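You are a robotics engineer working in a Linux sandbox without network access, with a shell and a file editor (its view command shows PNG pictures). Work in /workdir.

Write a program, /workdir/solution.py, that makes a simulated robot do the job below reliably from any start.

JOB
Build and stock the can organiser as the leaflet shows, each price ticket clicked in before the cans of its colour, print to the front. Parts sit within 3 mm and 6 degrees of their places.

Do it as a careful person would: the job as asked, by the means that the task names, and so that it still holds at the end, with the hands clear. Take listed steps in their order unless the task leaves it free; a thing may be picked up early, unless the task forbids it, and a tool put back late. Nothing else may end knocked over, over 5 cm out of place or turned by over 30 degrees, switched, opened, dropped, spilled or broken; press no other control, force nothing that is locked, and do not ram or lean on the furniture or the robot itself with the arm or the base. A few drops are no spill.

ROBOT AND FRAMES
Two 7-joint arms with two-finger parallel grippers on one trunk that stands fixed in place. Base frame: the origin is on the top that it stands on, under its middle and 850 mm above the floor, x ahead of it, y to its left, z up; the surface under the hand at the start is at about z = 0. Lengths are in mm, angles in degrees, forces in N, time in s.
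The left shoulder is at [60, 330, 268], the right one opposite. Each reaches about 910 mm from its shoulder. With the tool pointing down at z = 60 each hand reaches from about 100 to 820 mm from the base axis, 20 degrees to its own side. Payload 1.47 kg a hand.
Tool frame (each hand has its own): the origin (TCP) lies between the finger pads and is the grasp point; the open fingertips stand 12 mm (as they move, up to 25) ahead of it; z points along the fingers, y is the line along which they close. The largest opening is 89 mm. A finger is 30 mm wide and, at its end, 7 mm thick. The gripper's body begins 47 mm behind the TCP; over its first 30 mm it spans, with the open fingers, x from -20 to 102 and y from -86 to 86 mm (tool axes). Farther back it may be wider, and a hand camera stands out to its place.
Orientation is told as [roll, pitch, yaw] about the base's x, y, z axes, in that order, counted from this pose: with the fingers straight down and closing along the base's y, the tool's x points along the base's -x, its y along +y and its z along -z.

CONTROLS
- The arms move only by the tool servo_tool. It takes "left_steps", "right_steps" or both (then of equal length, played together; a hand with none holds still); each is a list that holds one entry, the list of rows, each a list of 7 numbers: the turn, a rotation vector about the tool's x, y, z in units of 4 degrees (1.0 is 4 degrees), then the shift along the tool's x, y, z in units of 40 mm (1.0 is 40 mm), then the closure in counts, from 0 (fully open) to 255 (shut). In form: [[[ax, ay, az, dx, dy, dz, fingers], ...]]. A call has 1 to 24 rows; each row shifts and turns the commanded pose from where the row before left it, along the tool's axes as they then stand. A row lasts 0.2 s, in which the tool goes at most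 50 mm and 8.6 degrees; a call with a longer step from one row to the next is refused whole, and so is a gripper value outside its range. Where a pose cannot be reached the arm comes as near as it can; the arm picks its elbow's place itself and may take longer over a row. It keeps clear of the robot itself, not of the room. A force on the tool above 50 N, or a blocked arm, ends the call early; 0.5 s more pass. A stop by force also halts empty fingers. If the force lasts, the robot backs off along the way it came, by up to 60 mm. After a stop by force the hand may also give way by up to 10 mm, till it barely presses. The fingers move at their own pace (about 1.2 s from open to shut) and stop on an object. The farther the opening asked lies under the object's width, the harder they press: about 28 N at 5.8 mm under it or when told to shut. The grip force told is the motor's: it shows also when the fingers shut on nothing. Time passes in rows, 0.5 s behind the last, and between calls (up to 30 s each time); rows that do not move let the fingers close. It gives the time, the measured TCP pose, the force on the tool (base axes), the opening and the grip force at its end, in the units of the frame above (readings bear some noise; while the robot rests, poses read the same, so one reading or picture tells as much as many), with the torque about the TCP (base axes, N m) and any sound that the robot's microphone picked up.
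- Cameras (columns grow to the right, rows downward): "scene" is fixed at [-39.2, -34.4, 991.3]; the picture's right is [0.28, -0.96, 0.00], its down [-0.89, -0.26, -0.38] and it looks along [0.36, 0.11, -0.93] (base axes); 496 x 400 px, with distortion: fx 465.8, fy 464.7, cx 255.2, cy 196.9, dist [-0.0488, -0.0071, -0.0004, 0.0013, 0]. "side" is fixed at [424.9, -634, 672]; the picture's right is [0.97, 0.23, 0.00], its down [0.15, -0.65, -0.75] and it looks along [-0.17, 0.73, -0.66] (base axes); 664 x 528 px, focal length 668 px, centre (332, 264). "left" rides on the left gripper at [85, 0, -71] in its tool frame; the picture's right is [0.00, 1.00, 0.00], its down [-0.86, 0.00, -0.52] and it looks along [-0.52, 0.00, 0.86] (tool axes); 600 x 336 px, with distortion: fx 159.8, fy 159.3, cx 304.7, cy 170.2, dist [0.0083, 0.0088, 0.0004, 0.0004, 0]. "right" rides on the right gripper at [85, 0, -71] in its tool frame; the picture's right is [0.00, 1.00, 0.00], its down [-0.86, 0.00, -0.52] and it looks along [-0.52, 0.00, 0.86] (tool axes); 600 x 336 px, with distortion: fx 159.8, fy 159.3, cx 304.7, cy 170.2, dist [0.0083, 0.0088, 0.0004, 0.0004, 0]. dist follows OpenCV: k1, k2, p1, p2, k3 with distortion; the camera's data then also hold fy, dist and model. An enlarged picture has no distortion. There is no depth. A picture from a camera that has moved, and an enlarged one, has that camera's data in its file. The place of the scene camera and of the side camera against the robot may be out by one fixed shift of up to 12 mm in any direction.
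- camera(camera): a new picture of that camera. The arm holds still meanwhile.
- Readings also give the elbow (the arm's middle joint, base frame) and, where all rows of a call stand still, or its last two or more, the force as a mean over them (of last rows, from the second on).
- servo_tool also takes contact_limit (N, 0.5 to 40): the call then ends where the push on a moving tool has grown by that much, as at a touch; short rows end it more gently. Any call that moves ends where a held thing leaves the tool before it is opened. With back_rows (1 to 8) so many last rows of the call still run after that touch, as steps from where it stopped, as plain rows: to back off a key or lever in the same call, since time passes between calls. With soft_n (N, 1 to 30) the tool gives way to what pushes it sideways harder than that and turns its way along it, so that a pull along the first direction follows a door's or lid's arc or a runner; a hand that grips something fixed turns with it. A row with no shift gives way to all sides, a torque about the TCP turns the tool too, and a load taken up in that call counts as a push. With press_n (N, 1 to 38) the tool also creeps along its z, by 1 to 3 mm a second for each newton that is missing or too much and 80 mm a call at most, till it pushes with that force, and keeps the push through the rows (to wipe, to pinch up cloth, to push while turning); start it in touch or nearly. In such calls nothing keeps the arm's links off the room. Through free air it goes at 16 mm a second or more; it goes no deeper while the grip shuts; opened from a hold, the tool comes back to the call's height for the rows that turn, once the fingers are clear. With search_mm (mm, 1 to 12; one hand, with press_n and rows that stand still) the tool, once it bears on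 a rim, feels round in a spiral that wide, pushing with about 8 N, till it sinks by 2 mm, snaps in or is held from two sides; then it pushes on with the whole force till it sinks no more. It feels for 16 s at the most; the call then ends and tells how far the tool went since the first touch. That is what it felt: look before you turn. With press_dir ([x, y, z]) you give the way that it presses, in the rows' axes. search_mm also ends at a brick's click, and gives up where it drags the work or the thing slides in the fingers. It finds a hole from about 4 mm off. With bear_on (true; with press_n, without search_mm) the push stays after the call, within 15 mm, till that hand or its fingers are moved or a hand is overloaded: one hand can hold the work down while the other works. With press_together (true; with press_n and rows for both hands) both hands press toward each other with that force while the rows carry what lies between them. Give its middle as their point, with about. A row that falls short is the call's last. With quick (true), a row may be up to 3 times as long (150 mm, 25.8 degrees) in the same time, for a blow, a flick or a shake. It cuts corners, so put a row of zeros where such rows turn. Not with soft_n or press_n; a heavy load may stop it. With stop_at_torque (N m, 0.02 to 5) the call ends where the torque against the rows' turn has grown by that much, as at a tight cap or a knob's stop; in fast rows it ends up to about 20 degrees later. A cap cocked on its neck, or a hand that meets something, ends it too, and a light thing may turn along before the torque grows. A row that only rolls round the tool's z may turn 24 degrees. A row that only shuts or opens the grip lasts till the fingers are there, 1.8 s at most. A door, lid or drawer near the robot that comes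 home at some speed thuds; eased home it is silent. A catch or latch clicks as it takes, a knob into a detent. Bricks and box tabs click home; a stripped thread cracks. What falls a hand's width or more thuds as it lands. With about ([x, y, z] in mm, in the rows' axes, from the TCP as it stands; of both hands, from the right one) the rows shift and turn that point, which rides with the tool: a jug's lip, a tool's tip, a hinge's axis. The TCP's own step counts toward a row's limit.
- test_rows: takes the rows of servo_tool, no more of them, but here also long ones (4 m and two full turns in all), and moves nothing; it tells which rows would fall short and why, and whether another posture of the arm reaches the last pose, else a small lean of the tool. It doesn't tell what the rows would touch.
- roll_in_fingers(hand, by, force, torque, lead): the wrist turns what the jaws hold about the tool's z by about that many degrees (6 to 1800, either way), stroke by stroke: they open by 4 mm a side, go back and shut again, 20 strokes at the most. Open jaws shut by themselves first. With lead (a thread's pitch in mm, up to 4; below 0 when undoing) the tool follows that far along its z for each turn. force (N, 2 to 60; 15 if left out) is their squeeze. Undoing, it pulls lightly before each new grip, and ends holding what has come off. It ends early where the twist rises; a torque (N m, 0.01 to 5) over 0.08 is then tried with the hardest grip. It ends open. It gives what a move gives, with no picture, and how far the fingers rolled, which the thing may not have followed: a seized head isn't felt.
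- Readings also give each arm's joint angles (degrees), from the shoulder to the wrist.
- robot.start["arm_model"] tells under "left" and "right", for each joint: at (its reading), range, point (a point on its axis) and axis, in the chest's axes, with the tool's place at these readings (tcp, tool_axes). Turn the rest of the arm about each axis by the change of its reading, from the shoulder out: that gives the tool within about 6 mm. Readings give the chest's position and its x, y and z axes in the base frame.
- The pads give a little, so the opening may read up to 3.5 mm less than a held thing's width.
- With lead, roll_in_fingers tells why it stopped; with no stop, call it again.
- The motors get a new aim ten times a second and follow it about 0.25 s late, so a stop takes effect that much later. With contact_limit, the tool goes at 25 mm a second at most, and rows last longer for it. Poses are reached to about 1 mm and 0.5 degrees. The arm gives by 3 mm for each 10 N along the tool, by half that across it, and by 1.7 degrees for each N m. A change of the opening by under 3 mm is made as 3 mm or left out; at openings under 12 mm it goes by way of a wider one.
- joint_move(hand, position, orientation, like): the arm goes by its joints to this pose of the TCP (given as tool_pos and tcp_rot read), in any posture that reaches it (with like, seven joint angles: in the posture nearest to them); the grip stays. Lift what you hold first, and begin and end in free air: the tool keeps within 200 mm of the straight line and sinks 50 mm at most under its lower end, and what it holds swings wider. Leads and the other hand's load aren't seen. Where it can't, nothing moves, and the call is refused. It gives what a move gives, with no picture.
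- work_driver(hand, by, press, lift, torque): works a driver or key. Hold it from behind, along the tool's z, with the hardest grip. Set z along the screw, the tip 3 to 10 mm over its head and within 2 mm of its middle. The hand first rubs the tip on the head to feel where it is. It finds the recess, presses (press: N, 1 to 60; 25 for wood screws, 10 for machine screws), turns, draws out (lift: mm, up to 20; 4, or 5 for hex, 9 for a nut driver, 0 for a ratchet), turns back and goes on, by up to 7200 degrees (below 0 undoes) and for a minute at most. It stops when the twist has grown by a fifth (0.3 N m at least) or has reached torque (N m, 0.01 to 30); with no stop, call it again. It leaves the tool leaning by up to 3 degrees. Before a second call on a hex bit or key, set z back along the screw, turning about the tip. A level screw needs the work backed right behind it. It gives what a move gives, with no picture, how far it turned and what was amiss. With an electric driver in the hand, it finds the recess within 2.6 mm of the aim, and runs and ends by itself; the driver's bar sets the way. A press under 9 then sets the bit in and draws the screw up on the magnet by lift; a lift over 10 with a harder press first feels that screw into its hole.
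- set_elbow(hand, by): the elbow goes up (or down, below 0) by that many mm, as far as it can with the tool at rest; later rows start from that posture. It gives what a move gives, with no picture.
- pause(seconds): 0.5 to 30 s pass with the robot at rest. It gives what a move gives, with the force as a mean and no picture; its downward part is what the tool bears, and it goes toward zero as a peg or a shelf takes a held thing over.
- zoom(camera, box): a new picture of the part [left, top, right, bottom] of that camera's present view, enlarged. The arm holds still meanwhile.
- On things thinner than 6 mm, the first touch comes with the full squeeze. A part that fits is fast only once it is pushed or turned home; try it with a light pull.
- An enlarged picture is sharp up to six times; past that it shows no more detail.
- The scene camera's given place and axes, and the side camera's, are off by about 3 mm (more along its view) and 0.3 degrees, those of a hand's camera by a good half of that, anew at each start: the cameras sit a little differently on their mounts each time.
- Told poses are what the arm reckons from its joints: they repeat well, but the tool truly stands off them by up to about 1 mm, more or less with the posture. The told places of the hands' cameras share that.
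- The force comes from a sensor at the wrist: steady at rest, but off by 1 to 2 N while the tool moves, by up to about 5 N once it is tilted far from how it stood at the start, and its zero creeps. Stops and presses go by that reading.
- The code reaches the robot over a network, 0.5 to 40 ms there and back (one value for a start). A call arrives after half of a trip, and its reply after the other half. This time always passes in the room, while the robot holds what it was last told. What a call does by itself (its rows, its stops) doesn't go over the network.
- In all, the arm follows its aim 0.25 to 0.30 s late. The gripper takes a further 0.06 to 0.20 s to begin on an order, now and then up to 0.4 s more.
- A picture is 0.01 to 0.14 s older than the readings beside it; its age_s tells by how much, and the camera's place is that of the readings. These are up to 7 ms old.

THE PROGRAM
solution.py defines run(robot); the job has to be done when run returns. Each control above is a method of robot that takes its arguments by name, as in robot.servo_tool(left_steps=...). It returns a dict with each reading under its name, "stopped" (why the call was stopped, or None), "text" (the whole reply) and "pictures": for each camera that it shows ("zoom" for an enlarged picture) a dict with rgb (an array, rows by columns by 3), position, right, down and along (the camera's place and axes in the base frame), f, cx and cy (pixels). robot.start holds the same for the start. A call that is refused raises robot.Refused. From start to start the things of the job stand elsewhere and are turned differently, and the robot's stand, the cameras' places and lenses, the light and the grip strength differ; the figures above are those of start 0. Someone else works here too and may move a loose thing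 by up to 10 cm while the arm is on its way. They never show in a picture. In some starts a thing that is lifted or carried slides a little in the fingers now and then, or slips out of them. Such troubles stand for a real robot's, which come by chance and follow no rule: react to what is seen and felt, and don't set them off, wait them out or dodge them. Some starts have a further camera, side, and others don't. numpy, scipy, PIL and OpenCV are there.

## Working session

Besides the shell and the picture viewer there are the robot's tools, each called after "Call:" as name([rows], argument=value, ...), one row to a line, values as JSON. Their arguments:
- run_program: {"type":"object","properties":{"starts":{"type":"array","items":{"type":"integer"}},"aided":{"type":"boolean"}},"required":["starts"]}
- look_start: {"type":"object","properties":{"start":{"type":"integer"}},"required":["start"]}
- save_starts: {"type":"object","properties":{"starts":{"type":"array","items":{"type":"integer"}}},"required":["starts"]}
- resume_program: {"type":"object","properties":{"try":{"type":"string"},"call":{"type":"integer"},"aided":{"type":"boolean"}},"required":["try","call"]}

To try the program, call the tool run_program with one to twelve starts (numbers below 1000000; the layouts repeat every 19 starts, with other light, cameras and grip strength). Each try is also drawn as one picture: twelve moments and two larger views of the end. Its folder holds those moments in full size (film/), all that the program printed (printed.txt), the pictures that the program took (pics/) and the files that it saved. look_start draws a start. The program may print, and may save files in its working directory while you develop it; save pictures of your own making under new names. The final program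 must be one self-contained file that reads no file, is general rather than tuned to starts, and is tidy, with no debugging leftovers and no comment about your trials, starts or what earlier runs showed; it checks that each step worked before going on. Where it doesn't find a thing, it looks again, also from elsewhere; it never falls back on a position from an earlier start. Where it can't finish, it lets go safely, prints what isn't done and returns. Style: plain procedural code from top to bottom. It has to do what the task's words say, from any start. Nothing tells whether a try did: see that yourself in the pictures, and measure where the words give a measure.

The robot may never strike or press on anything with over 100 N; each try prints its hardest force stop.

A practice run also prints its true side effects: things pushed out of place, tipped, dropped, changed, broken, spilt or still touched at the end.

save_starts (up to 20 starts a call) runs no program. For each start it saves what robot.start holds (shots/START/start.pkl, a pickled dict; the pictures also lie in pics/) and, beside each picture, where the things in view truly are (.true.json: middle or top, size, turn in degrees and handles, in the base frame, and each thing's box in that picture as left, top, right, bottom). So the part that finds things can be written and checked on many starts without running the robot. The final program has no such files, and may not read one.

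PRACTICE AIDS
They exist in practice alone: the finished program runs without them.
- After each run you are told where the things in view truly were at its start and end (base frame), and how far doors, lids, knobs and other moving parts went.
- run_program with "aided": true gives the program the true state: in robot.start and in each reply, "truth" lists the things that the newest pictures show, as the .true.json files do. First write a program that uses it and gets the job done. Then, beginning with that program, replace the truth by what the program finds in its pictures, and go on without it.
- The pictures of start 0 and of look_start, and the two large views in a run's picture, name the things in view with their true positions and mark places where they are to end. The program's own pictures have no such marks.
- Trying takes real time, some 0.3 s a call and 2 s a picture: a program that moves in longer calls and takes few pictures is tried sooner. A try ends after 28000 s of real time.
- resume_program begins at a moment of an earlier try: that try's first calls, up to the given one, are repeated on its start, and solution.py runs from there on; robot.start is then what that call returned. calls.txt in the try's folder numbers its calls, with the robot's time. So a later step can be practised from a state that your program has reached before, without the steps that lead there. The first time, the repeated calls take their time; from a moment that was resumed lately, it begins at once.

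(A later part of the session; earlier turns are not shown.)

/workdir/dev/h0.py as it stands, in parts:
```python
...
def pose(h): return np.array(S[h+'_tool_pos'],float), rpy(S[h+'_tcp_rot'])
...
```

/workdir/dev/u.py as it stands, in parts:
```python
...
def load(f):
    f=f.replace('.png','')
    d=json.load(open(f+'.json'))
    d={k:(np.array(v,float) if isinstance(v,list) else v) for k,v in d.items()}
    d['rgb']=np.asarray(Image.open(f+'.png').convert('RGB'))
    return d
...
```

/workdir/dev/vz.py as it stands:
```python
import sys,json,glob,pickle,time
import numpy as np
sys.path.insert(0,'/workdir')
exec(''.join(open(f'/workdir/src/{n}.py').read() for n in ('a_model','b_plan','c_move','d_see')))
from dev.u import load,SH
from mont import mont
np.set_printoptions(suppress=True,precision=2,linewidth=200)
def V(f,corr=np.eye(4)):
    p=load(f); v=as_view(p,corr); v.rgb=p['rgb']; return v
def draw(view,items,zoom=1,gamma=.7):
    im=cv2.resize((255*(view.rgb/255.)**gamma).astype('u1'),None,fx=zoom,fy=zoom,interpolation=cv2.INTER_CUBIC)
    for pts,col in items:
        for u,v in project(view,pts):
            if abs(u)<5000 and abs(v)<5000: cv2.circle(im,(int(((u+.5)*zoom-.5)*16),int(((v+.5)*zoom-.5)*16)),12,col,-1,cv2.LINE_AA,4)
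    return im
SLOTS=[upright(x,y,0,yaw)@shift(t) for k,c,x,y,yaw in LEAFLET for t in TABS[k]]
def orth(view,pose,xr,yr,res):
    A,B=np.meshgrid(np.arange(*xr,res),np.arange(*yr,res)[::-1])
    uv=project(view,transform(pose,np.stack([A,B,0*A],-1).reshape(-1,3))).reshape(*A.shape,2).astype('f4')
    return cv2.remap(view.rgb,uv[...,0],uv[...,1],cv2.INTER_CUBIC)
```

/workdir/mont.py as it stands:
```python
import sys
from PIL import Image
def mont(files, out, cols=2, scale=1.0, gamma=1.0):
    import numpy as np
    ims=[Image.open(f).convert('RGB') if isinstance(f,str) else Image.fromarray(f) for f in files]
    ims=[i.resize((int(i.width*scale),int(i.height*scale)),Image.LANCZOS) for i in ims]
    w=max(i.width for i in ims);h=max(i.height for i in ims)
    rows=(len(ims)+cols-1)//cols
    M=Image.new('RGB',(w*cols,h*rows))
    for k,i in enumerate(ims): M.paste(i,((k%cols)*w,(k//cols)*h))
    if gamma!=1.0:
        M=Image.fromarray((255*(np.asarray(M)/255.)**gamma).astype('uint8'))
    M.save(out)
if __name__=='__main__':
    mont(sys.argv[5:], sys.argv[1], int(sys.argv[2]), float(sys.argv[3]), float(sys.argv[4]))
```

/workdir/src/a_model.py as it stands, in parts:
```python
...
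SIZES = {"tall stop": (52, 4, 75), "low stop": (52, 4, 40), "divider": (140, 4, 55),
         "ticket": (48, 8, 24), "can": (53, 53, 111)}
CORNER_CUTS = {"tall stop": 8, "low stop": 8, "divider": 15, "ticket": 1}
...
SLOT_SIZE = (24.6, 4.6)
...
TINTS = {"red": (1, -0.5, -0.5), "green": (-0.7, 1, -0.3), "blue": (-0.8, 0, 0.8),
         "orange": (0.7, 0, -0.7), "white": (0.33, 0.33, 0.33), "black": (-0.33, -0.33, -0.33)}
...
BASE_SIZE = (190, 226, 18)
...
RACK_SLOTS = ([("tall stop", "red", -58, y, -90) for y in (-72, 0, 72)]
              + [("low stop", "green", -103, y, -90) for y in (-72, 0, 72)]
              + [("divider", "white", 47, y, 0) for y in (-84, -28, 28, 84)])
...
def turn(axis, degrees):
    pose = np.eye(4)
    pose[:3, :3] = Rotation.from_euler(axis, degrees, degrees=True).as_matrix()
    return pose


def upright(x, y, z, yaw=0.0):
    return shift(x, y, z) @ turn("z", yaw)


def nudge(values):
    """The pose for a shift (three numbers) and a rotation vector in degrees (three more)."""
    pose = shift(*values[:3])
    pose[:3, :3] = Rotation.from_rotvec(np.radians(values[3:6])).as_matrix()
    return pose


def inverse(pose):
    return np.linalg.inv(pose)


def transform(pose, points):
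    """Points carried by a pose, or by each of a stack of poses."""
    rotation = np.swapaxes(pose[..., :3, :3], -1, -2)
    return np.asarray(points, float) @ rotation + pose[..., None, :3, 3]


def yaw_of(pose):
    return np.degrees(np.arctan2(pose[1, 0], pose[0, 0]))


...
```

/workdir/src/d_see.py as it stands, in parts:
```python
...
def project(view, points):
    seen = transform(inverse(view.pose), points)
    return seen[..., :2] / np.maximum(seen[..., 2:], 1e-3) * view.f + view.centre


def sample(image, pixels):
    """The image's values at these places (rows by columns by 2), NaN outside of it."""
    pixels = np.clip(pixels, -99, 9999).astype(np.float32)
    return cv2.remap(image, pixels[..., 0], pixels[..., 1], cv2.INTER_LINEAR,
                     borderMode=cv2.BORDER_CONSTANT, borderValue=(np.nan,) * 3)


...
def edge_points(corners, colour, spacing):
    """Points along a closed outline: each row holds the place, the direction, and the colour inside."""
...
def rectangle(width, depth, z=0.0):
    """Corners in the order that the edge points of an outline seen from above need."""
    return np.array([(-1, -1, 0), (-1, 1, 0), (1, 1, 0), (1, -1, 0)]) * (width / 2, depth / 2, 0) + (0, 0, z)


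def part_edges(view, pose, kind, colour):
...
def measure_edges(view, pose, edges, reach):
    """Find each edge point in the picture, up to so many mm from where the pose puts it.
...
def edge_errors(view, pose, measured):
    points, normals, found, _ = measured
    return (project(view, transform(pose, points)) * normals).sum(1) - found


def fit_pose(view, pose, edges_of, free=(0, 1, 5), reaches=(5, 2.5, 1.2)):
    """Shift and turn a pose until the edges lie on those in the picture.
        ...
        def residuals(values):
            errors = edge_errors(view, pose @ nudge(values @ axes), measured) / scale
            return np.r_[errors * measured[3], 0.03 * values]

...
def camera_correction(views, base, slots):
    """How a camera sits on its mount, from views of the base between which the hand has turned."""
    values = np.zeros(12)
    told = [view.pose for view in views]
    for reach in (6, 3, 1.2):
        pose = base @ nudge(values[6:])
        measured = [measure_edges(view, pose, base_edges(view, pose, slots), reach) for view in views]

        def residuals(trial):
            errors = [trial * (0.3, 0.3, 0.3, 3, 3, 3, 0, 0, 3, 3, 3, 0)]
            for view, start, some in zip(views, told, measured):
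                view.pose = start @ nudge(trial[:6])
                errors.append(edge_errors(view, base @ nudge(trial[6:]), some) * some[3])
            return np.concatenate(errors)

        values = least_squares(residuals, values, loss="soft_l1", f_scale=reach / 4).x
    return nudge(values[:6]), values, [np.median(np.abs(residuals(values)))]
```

View /workdir/v/b.png

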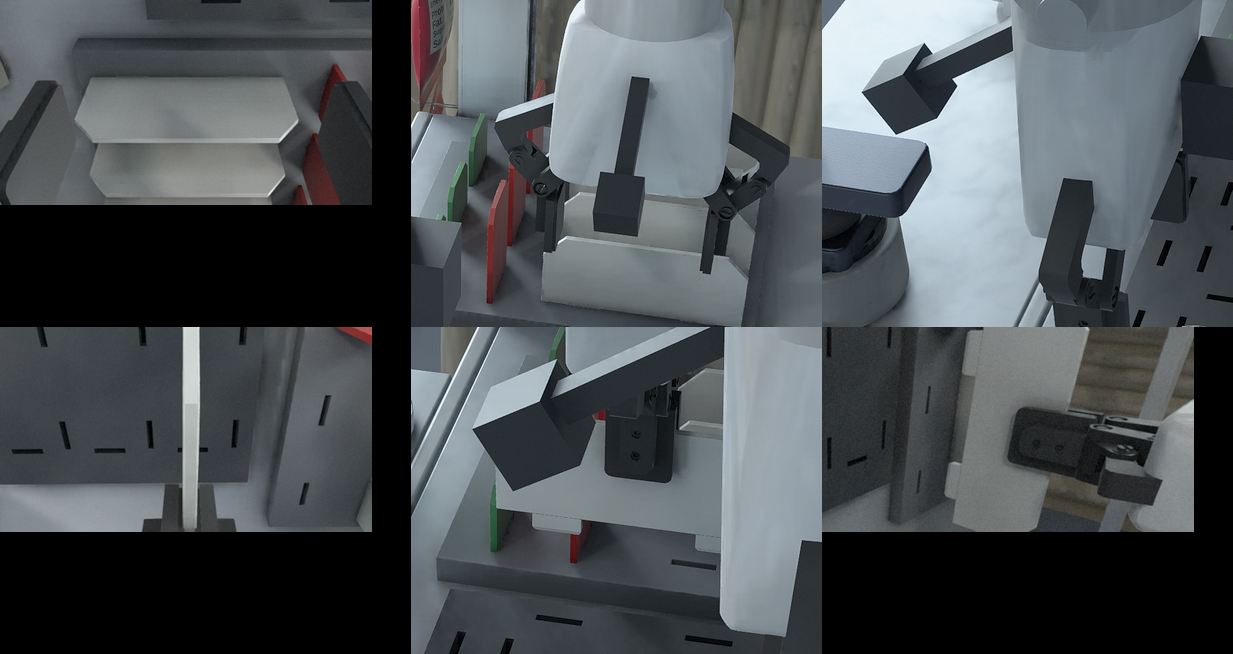

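```bash
cd /workdir; cat > /tmp/t4.py <<'EOF'
exec(open('/workdir/dev/vz.py').read())
def fitsize(views,pose,colour,size,cut,freecut=False):
    x=np.r_[0,0,0,size,cut].astype(float)
    def corners(x):
        w,t,h,c=x[3:]; return np.r_[rectangle(w,t),rectangle(w,t,h-c),rectangle(w-2*c,t,h)]
    for reach in (5,3,2,1.2,1.2):
        ms=[]
        for v in views:
            P=pose@upright(x[0],x[1],0,x[2]); C=corners(x)
            hull=cv2.convexHull(project(v,transform(P,C)).astype('f4'),clockwise=False,returnPoints=False)[:,0]
            for a,b in zip(hull,np.roll(hull,-1)):
                L=np.linalg.norm(C[b]-C[a]); n=int(max(L/2,2)); sh=(np.arange(n)+1)/(n+1)
                E=np.c_[C[a]+sh[:,None]*(C[b]-C[a]),np.tile((C[b]-C[a])/L,(n,1)),np.tile(TINTS[colour],(n,1))]
                m=measure_edges(v,P,E,reach)
                if len(m[0]): ms.append((v,a,b,(m[0]-C[a])@(C[b]-C[a])/L**2,m))
        def res(y):
            P=pose@upright(y[0],y[1],0,y[2]); C=corners(y); out=[[0.05*(y[6]-cut) if freecut else 9*(y[6]-cut)]]
            for v,a,b,sh,m in ms:
                sc=v.f/np.linalg.norm(P[:3,3]-v.pose[:3,3])
                out.append(edge_errors(v,P,(C[a]+sh[:,None]*(C[b]-C[a]),*m[1:]))*m[3]/sc)
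            return np.concatenate(out)
        x=least_squares(res,x,loss='cauchy',f_scale=reach/5).x
    return x,pose@upright(x[0],x[1],0,x[2]),corners(x)
ims=[]
for run,dy in (('009_start18',4),('009_start0',0),('009_start4',200)):
    fs=sorted(glob.glob(f'/workdir/runs/{run}/pics/*zoom.png'))
    cl=np.load(f'/tmp/cal_{run}_left.npy'); cr=np.load(f'/tmp/cal_{run}_right.npy')
    vs=[V(fs[i],cr) for i in (4,5,6,7,8,9,10,11)]
    for col,y in (('blue',-135),('orange',-279)):
        x,P,C=fitsize(vs[3:] if col=='orange' else vs,upright(205,y+dy,16,-90),col,(48,8,24),1)
        print(run,col,x,P[:2,3])
    if dy==4:
        vs=[V(fs[i],cr) for i in (4,6)]+[V(fs[i],cl) for i in (3,12,13,14)]
        print('tall',fitsize(vs,upright(245,248,16,-95),'red',(52,4,75),8,True)[0])
        print('low',fitsize(vs,upright(200,252,16,-95),'green',(52,4,40),8,True)[0])
        print('div',fitsize(vs,upright(348,227,16,-5),'white',(140,4,55),15,True)[0])
    if dy==0:
        vs=[V(fs[i],cr) for i in (4,6)]+[V(fs[i],cl) for i in (3,12,13,14)]
        print('tall',fitsize(vs,upright(250,235,16,-90),'red',(52,4,75),8,True)[0])
        print('low',fitsize(vs,upright(205,235,16,-90),'green',(52,4,40),8,True)[0])
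        print('div',fitsize(vs,upright(355,223,16,0),'white',(140,4,55),15,True)[0])
EOF
python3 /tmp/t4.py
```

```text
009_start18 blue [-3.78 -2.58 -1.91 47.1   7.03 30.44  1.01] [ 202.42 -127.22]
009_start18 orange [-4.11 -7.37 -2.29 47.12  7.14 31.02  1.  ] [ 197.63 -270.89]
tall [-1.23 -0.98  0.09 50.42  4.76 73.25  6.32]
low [-0.62 -0.96  0.43 52.05  3.99 41.12  8.78]
div [ -0.58  -0.12  -0.25 138.16   4.62  54.6   14.71]
009_start0 blue [-1.57 -6.82  3.53 52.27  1.26 34.84  1.  ] [ 198.18 -133.43]
009_start0 orange [-0.69 -0.25  3.11 47.05  6.85 32.02  1.  ] [ 204.75 -278.31]
tall [-0.59  0.21  0.74 53.09  3.42 75.7   9.23]
low [-0.55 -0.06  0.97 51.99  4.05 39.8   7.08]
div [  0.43  -0.48  -0.26 140.38   4.    55.38  15.42]
009_start4 blue [ 0.19 -4.81  0.17 46.89  6.78 30.29  1.  ] [200.19  64.81]
009_start4 orange [ 0.04 -4.99 -0.21 47.23  7.29 29.97  1.01] [200.01 -79.04]
```

View /workdir/v/a.png

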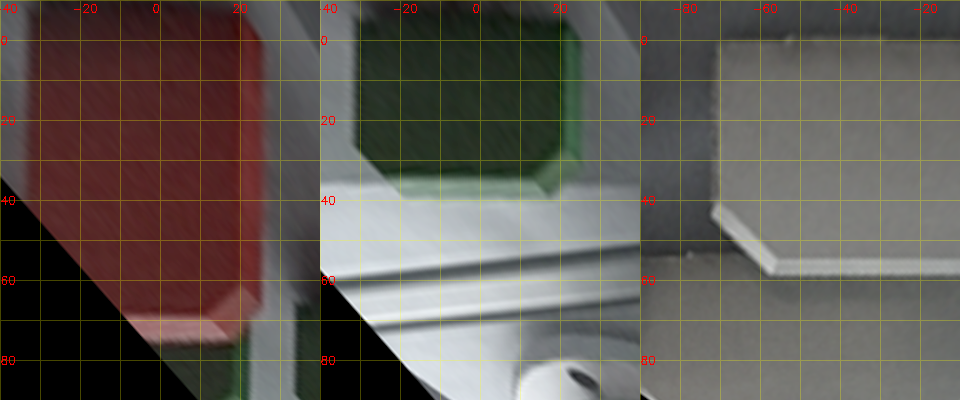

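```bash
cd /workdir; sed -i 's/"ticket": (48, 8, 24)/"ticket": (47, 7, 30)/' src/a_model.py; python3 - <<'EOF'
s=open('/workdir/src/d_see.py').read()
s=s.replace('''    return nudge(values[:6]), values, [np.median(np.abs(residuals(values)))]
''','''    return nudge(values[:6])


def carried(pose, edges):
    return np.c_[transform(pose, edges[:, :3]), edges[:, 3:6] @ pose[:3, :3].T, edges[:, 6:]]


def top_edges(kind, colour):
    """Edge points round the top face of a part."""
    width, thickness, height = SIZES[kind]
    if kind == "can":
        return part_edges(None, None, kind, colour)
    return edge_points(rectangle(width - 2 * CORNER_CUTS[kind], thickness, height), colour, 3)


def search(view, edges, middle, radius, yaws, count):
    """The upright poses round a middle at which these level edges match the picture best."""
    grain = 2.0
    extent = int(np.linalg.norm(edges[:, :2], axis=1).max() / grain) + 2
    span = int(radius / grain)
    grid = np.arange(-span - extent, span + extent + 1) * grain
    plane = np.dstack([*np.meshgrid(grid, grid), np.zeros((len(grid),) * 2)]) + middle
    smooth = cv2.GaussianBlur(view.image, (0, 0), 0.6 * view.f / np.linalg.norm(view.pose[:3, 3] - middle))
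    layers = []
    for level in np.unique(edges[:, [2, 6, 7, 8]], axis=0):
        colours = sample(smooth, project(view, plane + (0, 0, level[0])))
        tint = (colours @ level[1:]).astype(np.float32)
        slope = np.dstack([cv2.Sobel(tint, -1, 1, 0), cv2.Sobel(tint, -1, 0, 1)]) / 4
        slope /= np.linalg.norm(slope, axis=2, keepdims=True) + 0.04 + 0.1 * colours.mean(2, keepdims=True)
        layers.append((np.nan_to_num(slope), edges[(edges[:, [2, 6, 7, 8]] == level).all(1)]))
    scores = np.zeros((len(yaws), 2 * span + 1, 2 * span + 1), np.float32)
    for score, yaw in zip(scores, yaws):
        for slope, some in layers:
            some = carried(turn("z", yaw), some)
            columns, rows = np.round(some[:, :2].T / grain).astype(int) + extent
            stencil = np.zeros((2 * extent + 1, 2 * extent + 1, 2), np.float32)
            np.add.at(stencil, (rows, columns), some[:, [4, 3]] * (1, -1))
            score += cv2.matchTemplate(slope, stencil, cv2.TM_CCORR) / len(edges)
    best, found = scores.max(0), []
    for _ in range(count):
        row, column = np.unravel_index(np.argmax(best), best.shape)
        place = middle + grain * np.array([column - span, row - span, 0])
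        found.append((upright(*place, yaws[np.argmax(scores[:, row, column])]), best[row, column]))
        best[max(row - 12, 0):row + 13, max(column - 12, 0):column + 13] = -1
    return found


def can_colour(view, pose):
    """The colour of a can, from its shoulder and the side that faces the camera."""
    facing = yaw_of_point(transform(inverse(pose), [view.pose[:3, 3]])[0])
    points = np.array([(r * np.cos(a), r * np.sin(a), z)
                       for r, z in ((25, 104), (26, 100), (26.5, 90), (26.5, 75), (26.5, 60))
                       for a in np.radians(facing + np.arange(-60, 61, 6))])
    colours = sample(view.image, project(view, transform(pose, points))[None])[0]
    colours = colours[np.isfinite(colours).all(1)]
    warmth = (colours[:, 0] - colours[:, 2]) / (colours.sum(1) + 0.6)
    return warmth


def yaw_of_point(point):
    return np.degrees(np.arctan2(point[1], point[0]))
''')
open('/workdir/src/d_see.py','w').write(s)
EOF
cat > /tmp/t5.py <<'EOF'
exec(open('/workdir/dev/vz.py').read())
RE=np.concatenate([carried(upright(x,y,0,yaw),top_edges(k,c)) for k,c,x,y,yaw in RACK_SLOTS])
BE=np.concatenate([edge_points(rectangle(*BASE_SIZE[:2]),'black',5)]+[edge_points(transform(s,rectangle(*SLOT_SIZE)),'black',3) for s in SLOTS])
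def sh(r): return [(np.round(p[:2,3]).tolist(),round(yaw_of(p)),round(float(s),2)) for p,s in r]
for run in ('009_start18','009_start0','009_start4','009_start12'):
    fs=sorted(glob.glob(f'/workdir/runs/{run}/pics/*zoom.png')); print(run)
    for i in (0,1,2,3):
        v=V(fs[i]); t=time.time()
        print(' rack',i,sh(search(v,RE,np.array([330,400,16.]),200,np.arange(-12,13,2),2)),'%.1f'%(time.time()-t))
    v=V(fs[0]); t=time.time()
    print(' base',sh(search(v,BE,np.array([300,150,18.]),220,np.arange(0,360,2),2)),'%.1f'%(time.time()-t))
    for i in (0,7):
        if i<len(fs):
            v=V(fs[i]); dy=SH[int(run[9:])][1]
            for p,s in search(v,top_edges('can','white'),np.array([330,-200+dy,16.]),170,[0],8):
                q,a=fit_pose(v,p,lambda p:part_edges(v,p,'can','white'),(0,1),(3,1.5))
                w=can_colour(v,q)
                print('   can',i,p[:2,3],q[:2,3],round(float(s),2),round(a,2),np.percentile(w,[25,50,75]) if len(w) else '')
EOF
python3 /tmp/t5.py
```

```text
009_start18
 rack 0 [([304.0, 314.0], -6, 0.54), ([310.0, 370.0], -6, 0.4)] 0.6
 rack 1 [([306.0, 316.0], -6, 0.61), ([300.0, 260.0], -6, 0.43)] 0.6
 rack 2 [([312.0, 304.0], -6, 0.6), ([316.0, 358.0], -4, 0.42)] 0.6
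 rack 3 [([306.0, 318.0], -6, 0.65), ([312.0, 372.0], -6, 0.47)] 0.6
 base [([228.0, 44.0], -102, 0.43), ([292.0, 30.0], -102, 0.39)] 2.6
   can 0 [ 278. -204.] [ 276.32 -203.48] 0.77 0.75 [-0.14 -0.09 -0.06]
   can 0 [ 280. -132.] [ 278.76 -130.8 ] 0.74 0.71 [0.05 0.06 0.09]
   can 0 [ 376. -206.] [ 377.81 -205.18] 0.73 0.67 [0.17 0.21 0.29]
   can 0 [ 378. -134.] [ 379.06 -133.96] 0.69 0.71 [-0.01  0.01  0.02]
   can 0 [ 374. -280.] [ 374.3  -278.75] 0.54 0.67 [-0.23 -0.19 -0.13]
   can 0 [ 246. -368.] [ 245.39 -368.95] 0.51 0.52 [-0.01 -0.01 -0.  ]
   can 0 [440. -46.] [440.52 -44.44] 0.36 0.35 [-0.01 -0.01  0.01]
   can 0 [ 456. -134.] [ 451.83 -133.8 ] 0.31 0.35 [-0.01 -0.    0.02]
   can 7 [ 278. -202.] [ 278.24 -202.88] 0.81 0.44 [-0.07 -0.05 -0.03]
   can 7 [ 280. -130.] [ 280.54 -130.51] 0.8 0.42 [0.06 0.13 0.25]
   can 7 [ 378. -206.] [ 378.57 -205.91] 0.78 0.6 [0.15 0.24 0.36]
   can 7 [ 376. -280.] [ 375.06 -278.52] 0.6 0.69 [-0.22 -0.14 -0.08]
   can 7 [ 274. -276.] [ 274.41 -275.73] 0.52 0.52 [-0.02 -0.    0.01]
   can 7 [ 380. -132.] [ 380.65 -133.57] 0.42 0.54 [0.   0.03 0.09]
   can 7 [ 252. -122.] [ 251.52 -122.29] 0.39 0.19 [0.   0.01 0.03]
   can 7 [ 364. -366.] [ 362.99 -364.71] 0.35 0.19 [-0.01 -0.    0.01]
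009_start0
 rack 0 [([308.0, 304.0], 0, 0.43), ([308.0, 360.0], 0, 0.28)] 0.5
 rack 1 [([308.0, 306.0], 0, 0.54), ([308.0, 250.0], 0, 0.39)] 0.5
 rack 2 [([312.0, 312.0], 0, 0.51), ([312.0, 256.0], 0, 0.36)] 0.5
 rack 3 [([308.0, 308.0], 0, 0.73), ([308.0, 252.0], 0, 0.5)] 0.5
 base [([286.0, 56.0], 0, 0.57), ([286.0, -10.0], 0, 0.43)] 2.0
   can 0 [ 280. -202.] [ 278.72 -202.76] 0.8 0.71 [-0.19 -0.15 -0.09]
   can 0 [ 378. -196.] [ 378.93 -195.88] 0.74 0.6 [0.21 0.26 0.33]
   can 0 [ 372. -124.] [ 373.93 -124.49] 0.72 0.85 [-0.    0.02  0.03]
   can 0 [ 274. -130.] [ 273.61 -131.03] 0.72 0.62 [0.09 0.11 0.14]
   can 0 [ 382. -264.] [ 381.51 -267.16] 0.52 0.5 [-0.29 -0.2  -0.14]
   can 0 [ 246. -354.] [ 246.7  -354.81] 0.5 0.5 [-0.02 -0.01 -0.  ]
   can 0 [ 284. -270.] [ 282.5  -272.02] 0.45 0.4 [-0.04 -0.01  0.01]
   can 0 [456. -56.] [457.16 -55.09] 0.39 0.38 [-0.01 -0.    0.  ]
   can 7 [ 280. -202.] [ 279.55 -202.28] 0.81 0.42 [-0.11 -0.07 -0.03]
   can 7 [ 380. -198.] [ 380.13 -197.  ] 0.73 0.6 [0.15 0.21 0.34]
   can 7 [ 274. -132.] [ 274.95 -130.54] 0.68 0.46 [0.08 0.16 0.29]
   can 7 [ 384. -270.] [ 383.68 -269.05] 0.64 0.75 [-0.23 -0.16 -0.09]
   can 7 [ 284. -274.] [ 283.68 -275.22] 0.52 0.5 [-0.02 -0.    0.01]
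   can 7 [ 376. -124.] [ 375.52 -125.3 ] 0.47 0.5 [0.01 0.02 0.05]
   can 7 [ 268. -228.] [ 268.12 -228.1 ] 0.37 0.19 [0.   0.01 0.02]
   can 7 [ 296. -370.] [ 297.09 -370.1 ] 0.32 0.12 [-0.01 -0.01 -0.01]
009_start4
 rack 0 [([310.0, 500.0], 0, 0.42), ([312.0, 444.0], 0, 0.28)] 0.4
 rack 1 [([304.0, 508.0], 0, 0.28), ([302.0, 452.0], 0, 0.17)] 0.4
 rack 2 [([312.0, 522.0], 0, 0.57), ([314.0, 466.0], 0, 0.41)] 0.4
 rack 3 [([302.0, 512.0], 0, 0.5), ([302.0, 568.0], 0, 0.36)] 0.3
 base [([260.0, 260.0], 2, 0.39), ([262.0, 196.0], 2, 0.34)] 1.7
   can 0 [282.  -8.] [281.93  -8.09] 0.8 0.54 [-0.05 -0.04 -0.03]
   can 0 [380. -10.] [381.06  -8.7 ] 0.71 0.67 [0.12 0.14 0.2 ]
   can 0 [380. -78.] [380.33 -79.22] 0.63 0.4 [-0.17 -0.12 -0.09]
   can 0 [282.  64.] [281.21  63.44] 0.62 0.6 [0.07 0.1  0.12]
   can 0 [366.  76.] [364.98  74.39] 0.53 0.69 [0.   0.02 0.05]
   can 0 [280. -82.] [280.2  -80.42] 0.5 0.56 [-0.02 -0.01  0.  ]
   can 0 [434. 162.] [433.21 160.61] 0.42 0.27 [-0.    0.    0.02]
   can 0 [446.  76.] [448.24  76.1 ] 0.32 0.42 [-0.01  0.02  0.03]
   can 7 [282.  -8.] [282.46  -8.33] 0.84 0.42 [-0.05 -0.03 -0.01]
   can 7 [380.  -8.] [381.59  -8.19] 0.69 0.52 [0.14 0.2  0.32]
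   can 7 [282.  64.] [282.58  63.03] 0.67 0.42 [0.06 0.1  0.21]
   can 7 [380. -80.] [380.09 -80.52] 0.65 0.62 [-0.19 -0.15 -0.09]
   can 7 [280. -80.] [280.6  -80.75] 0.57 0.48 [-0.02 -0.    0.01]
   can 7 [366.  76.] [365.42  74.14] 0.5 0.4 [-0.    0.02  0.05]
   can 7 [432. 156.] [430.58 155.48] 0.38 0.3 [0.   0.01 0.03]
   can 7 [444.  72.] [444.9   73.81] 0.32 0.32 [-0.    0.02  0.04]
009_start12
 rack 0 [([300.0, 464.0], 0, 0.45), ([300.0, 408.0], 0, 0.33)] 0.4
 rack 1 [([296.0, 462.0], 0, 0.28), ([294.0, 574.0], 0, 0.22)] 0.4
 rack 2 [([298.0, 454.0], 0, 0.47), ([298.0, 398.0], 0, 0.38)] 0.4
 rack 3 [([298.0, 464.0], 0, 0.34), ([292.0, 576.0], 0, 0.26)] 0.4
 base [([318.0, 222.0], 94, 0.61), ([252.0, 218.0], 94, 0.37)] 1.9
   can 0 [278. -56.] [276.95 -57.04] 0.81 0.75 [-0.13 -0.09 -0.06]
   can 0 [378. -56.] [378.13 -55.68] 0.72 0.75 [0.14 0.19 0.24]
   can 0 [276.  18.] [276.15  17.89] 0.72 0.65 [0.05 0.06 0.07]
   can 0 [ 376. -126.] [ 378.39 -124.6 ] 0.57 0.38 [-0.19 -0.15 -0.11]
   can 0 [370.  30.] [370.32  30.87] 0.56 0.56 [-0.    0.    0.02]
   can 0 [ 246. -214.] [ 245.19 -215.08] 0.47 0.52 [-0.01 -0.   -0.  ]
   can 0 [450. 114.] [447.79 113.84] 0.41 0.38 [-0. -0.  0.]
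   can 0 [ 276. -126.] [ 276.06 -128.14] 0.33 0.5 [-0.02 -0.01  0.02]
```

```bash
cd /workdir; cat > /tmp/t6.py <<'EOF'
exec(open('/workdir/dev/vz.py').read())
ims=[]
for run,cans in (('009_start18',[(283,-130),(281,-202),(278,-274),(383,-134),(381,-205)]),('009_start4',[(280,65),(280,-7),(280,-79),(364,76),(380,-7)])):
    fs=sorted(glob.glob(f'/workdir/runs/{run}/pics/*zoom.png')); cr=np.load(f'/tmp/cal_{run}_right.npy')
    v=V(fs[7],cr)
    for c in cans: ims.append(orth(v,upright(*c,127),(-32,32),(-32,32),0.33))
    v=V(fs[10],cr); ims.append(orth(v,upright(*cans[1],127),(-32,32),(-32,32),0.33))
mont(ims,'v/a.png',6,1,0.8)
EOF
python3 /tmp/t6.py
```

```text
(no output)
```

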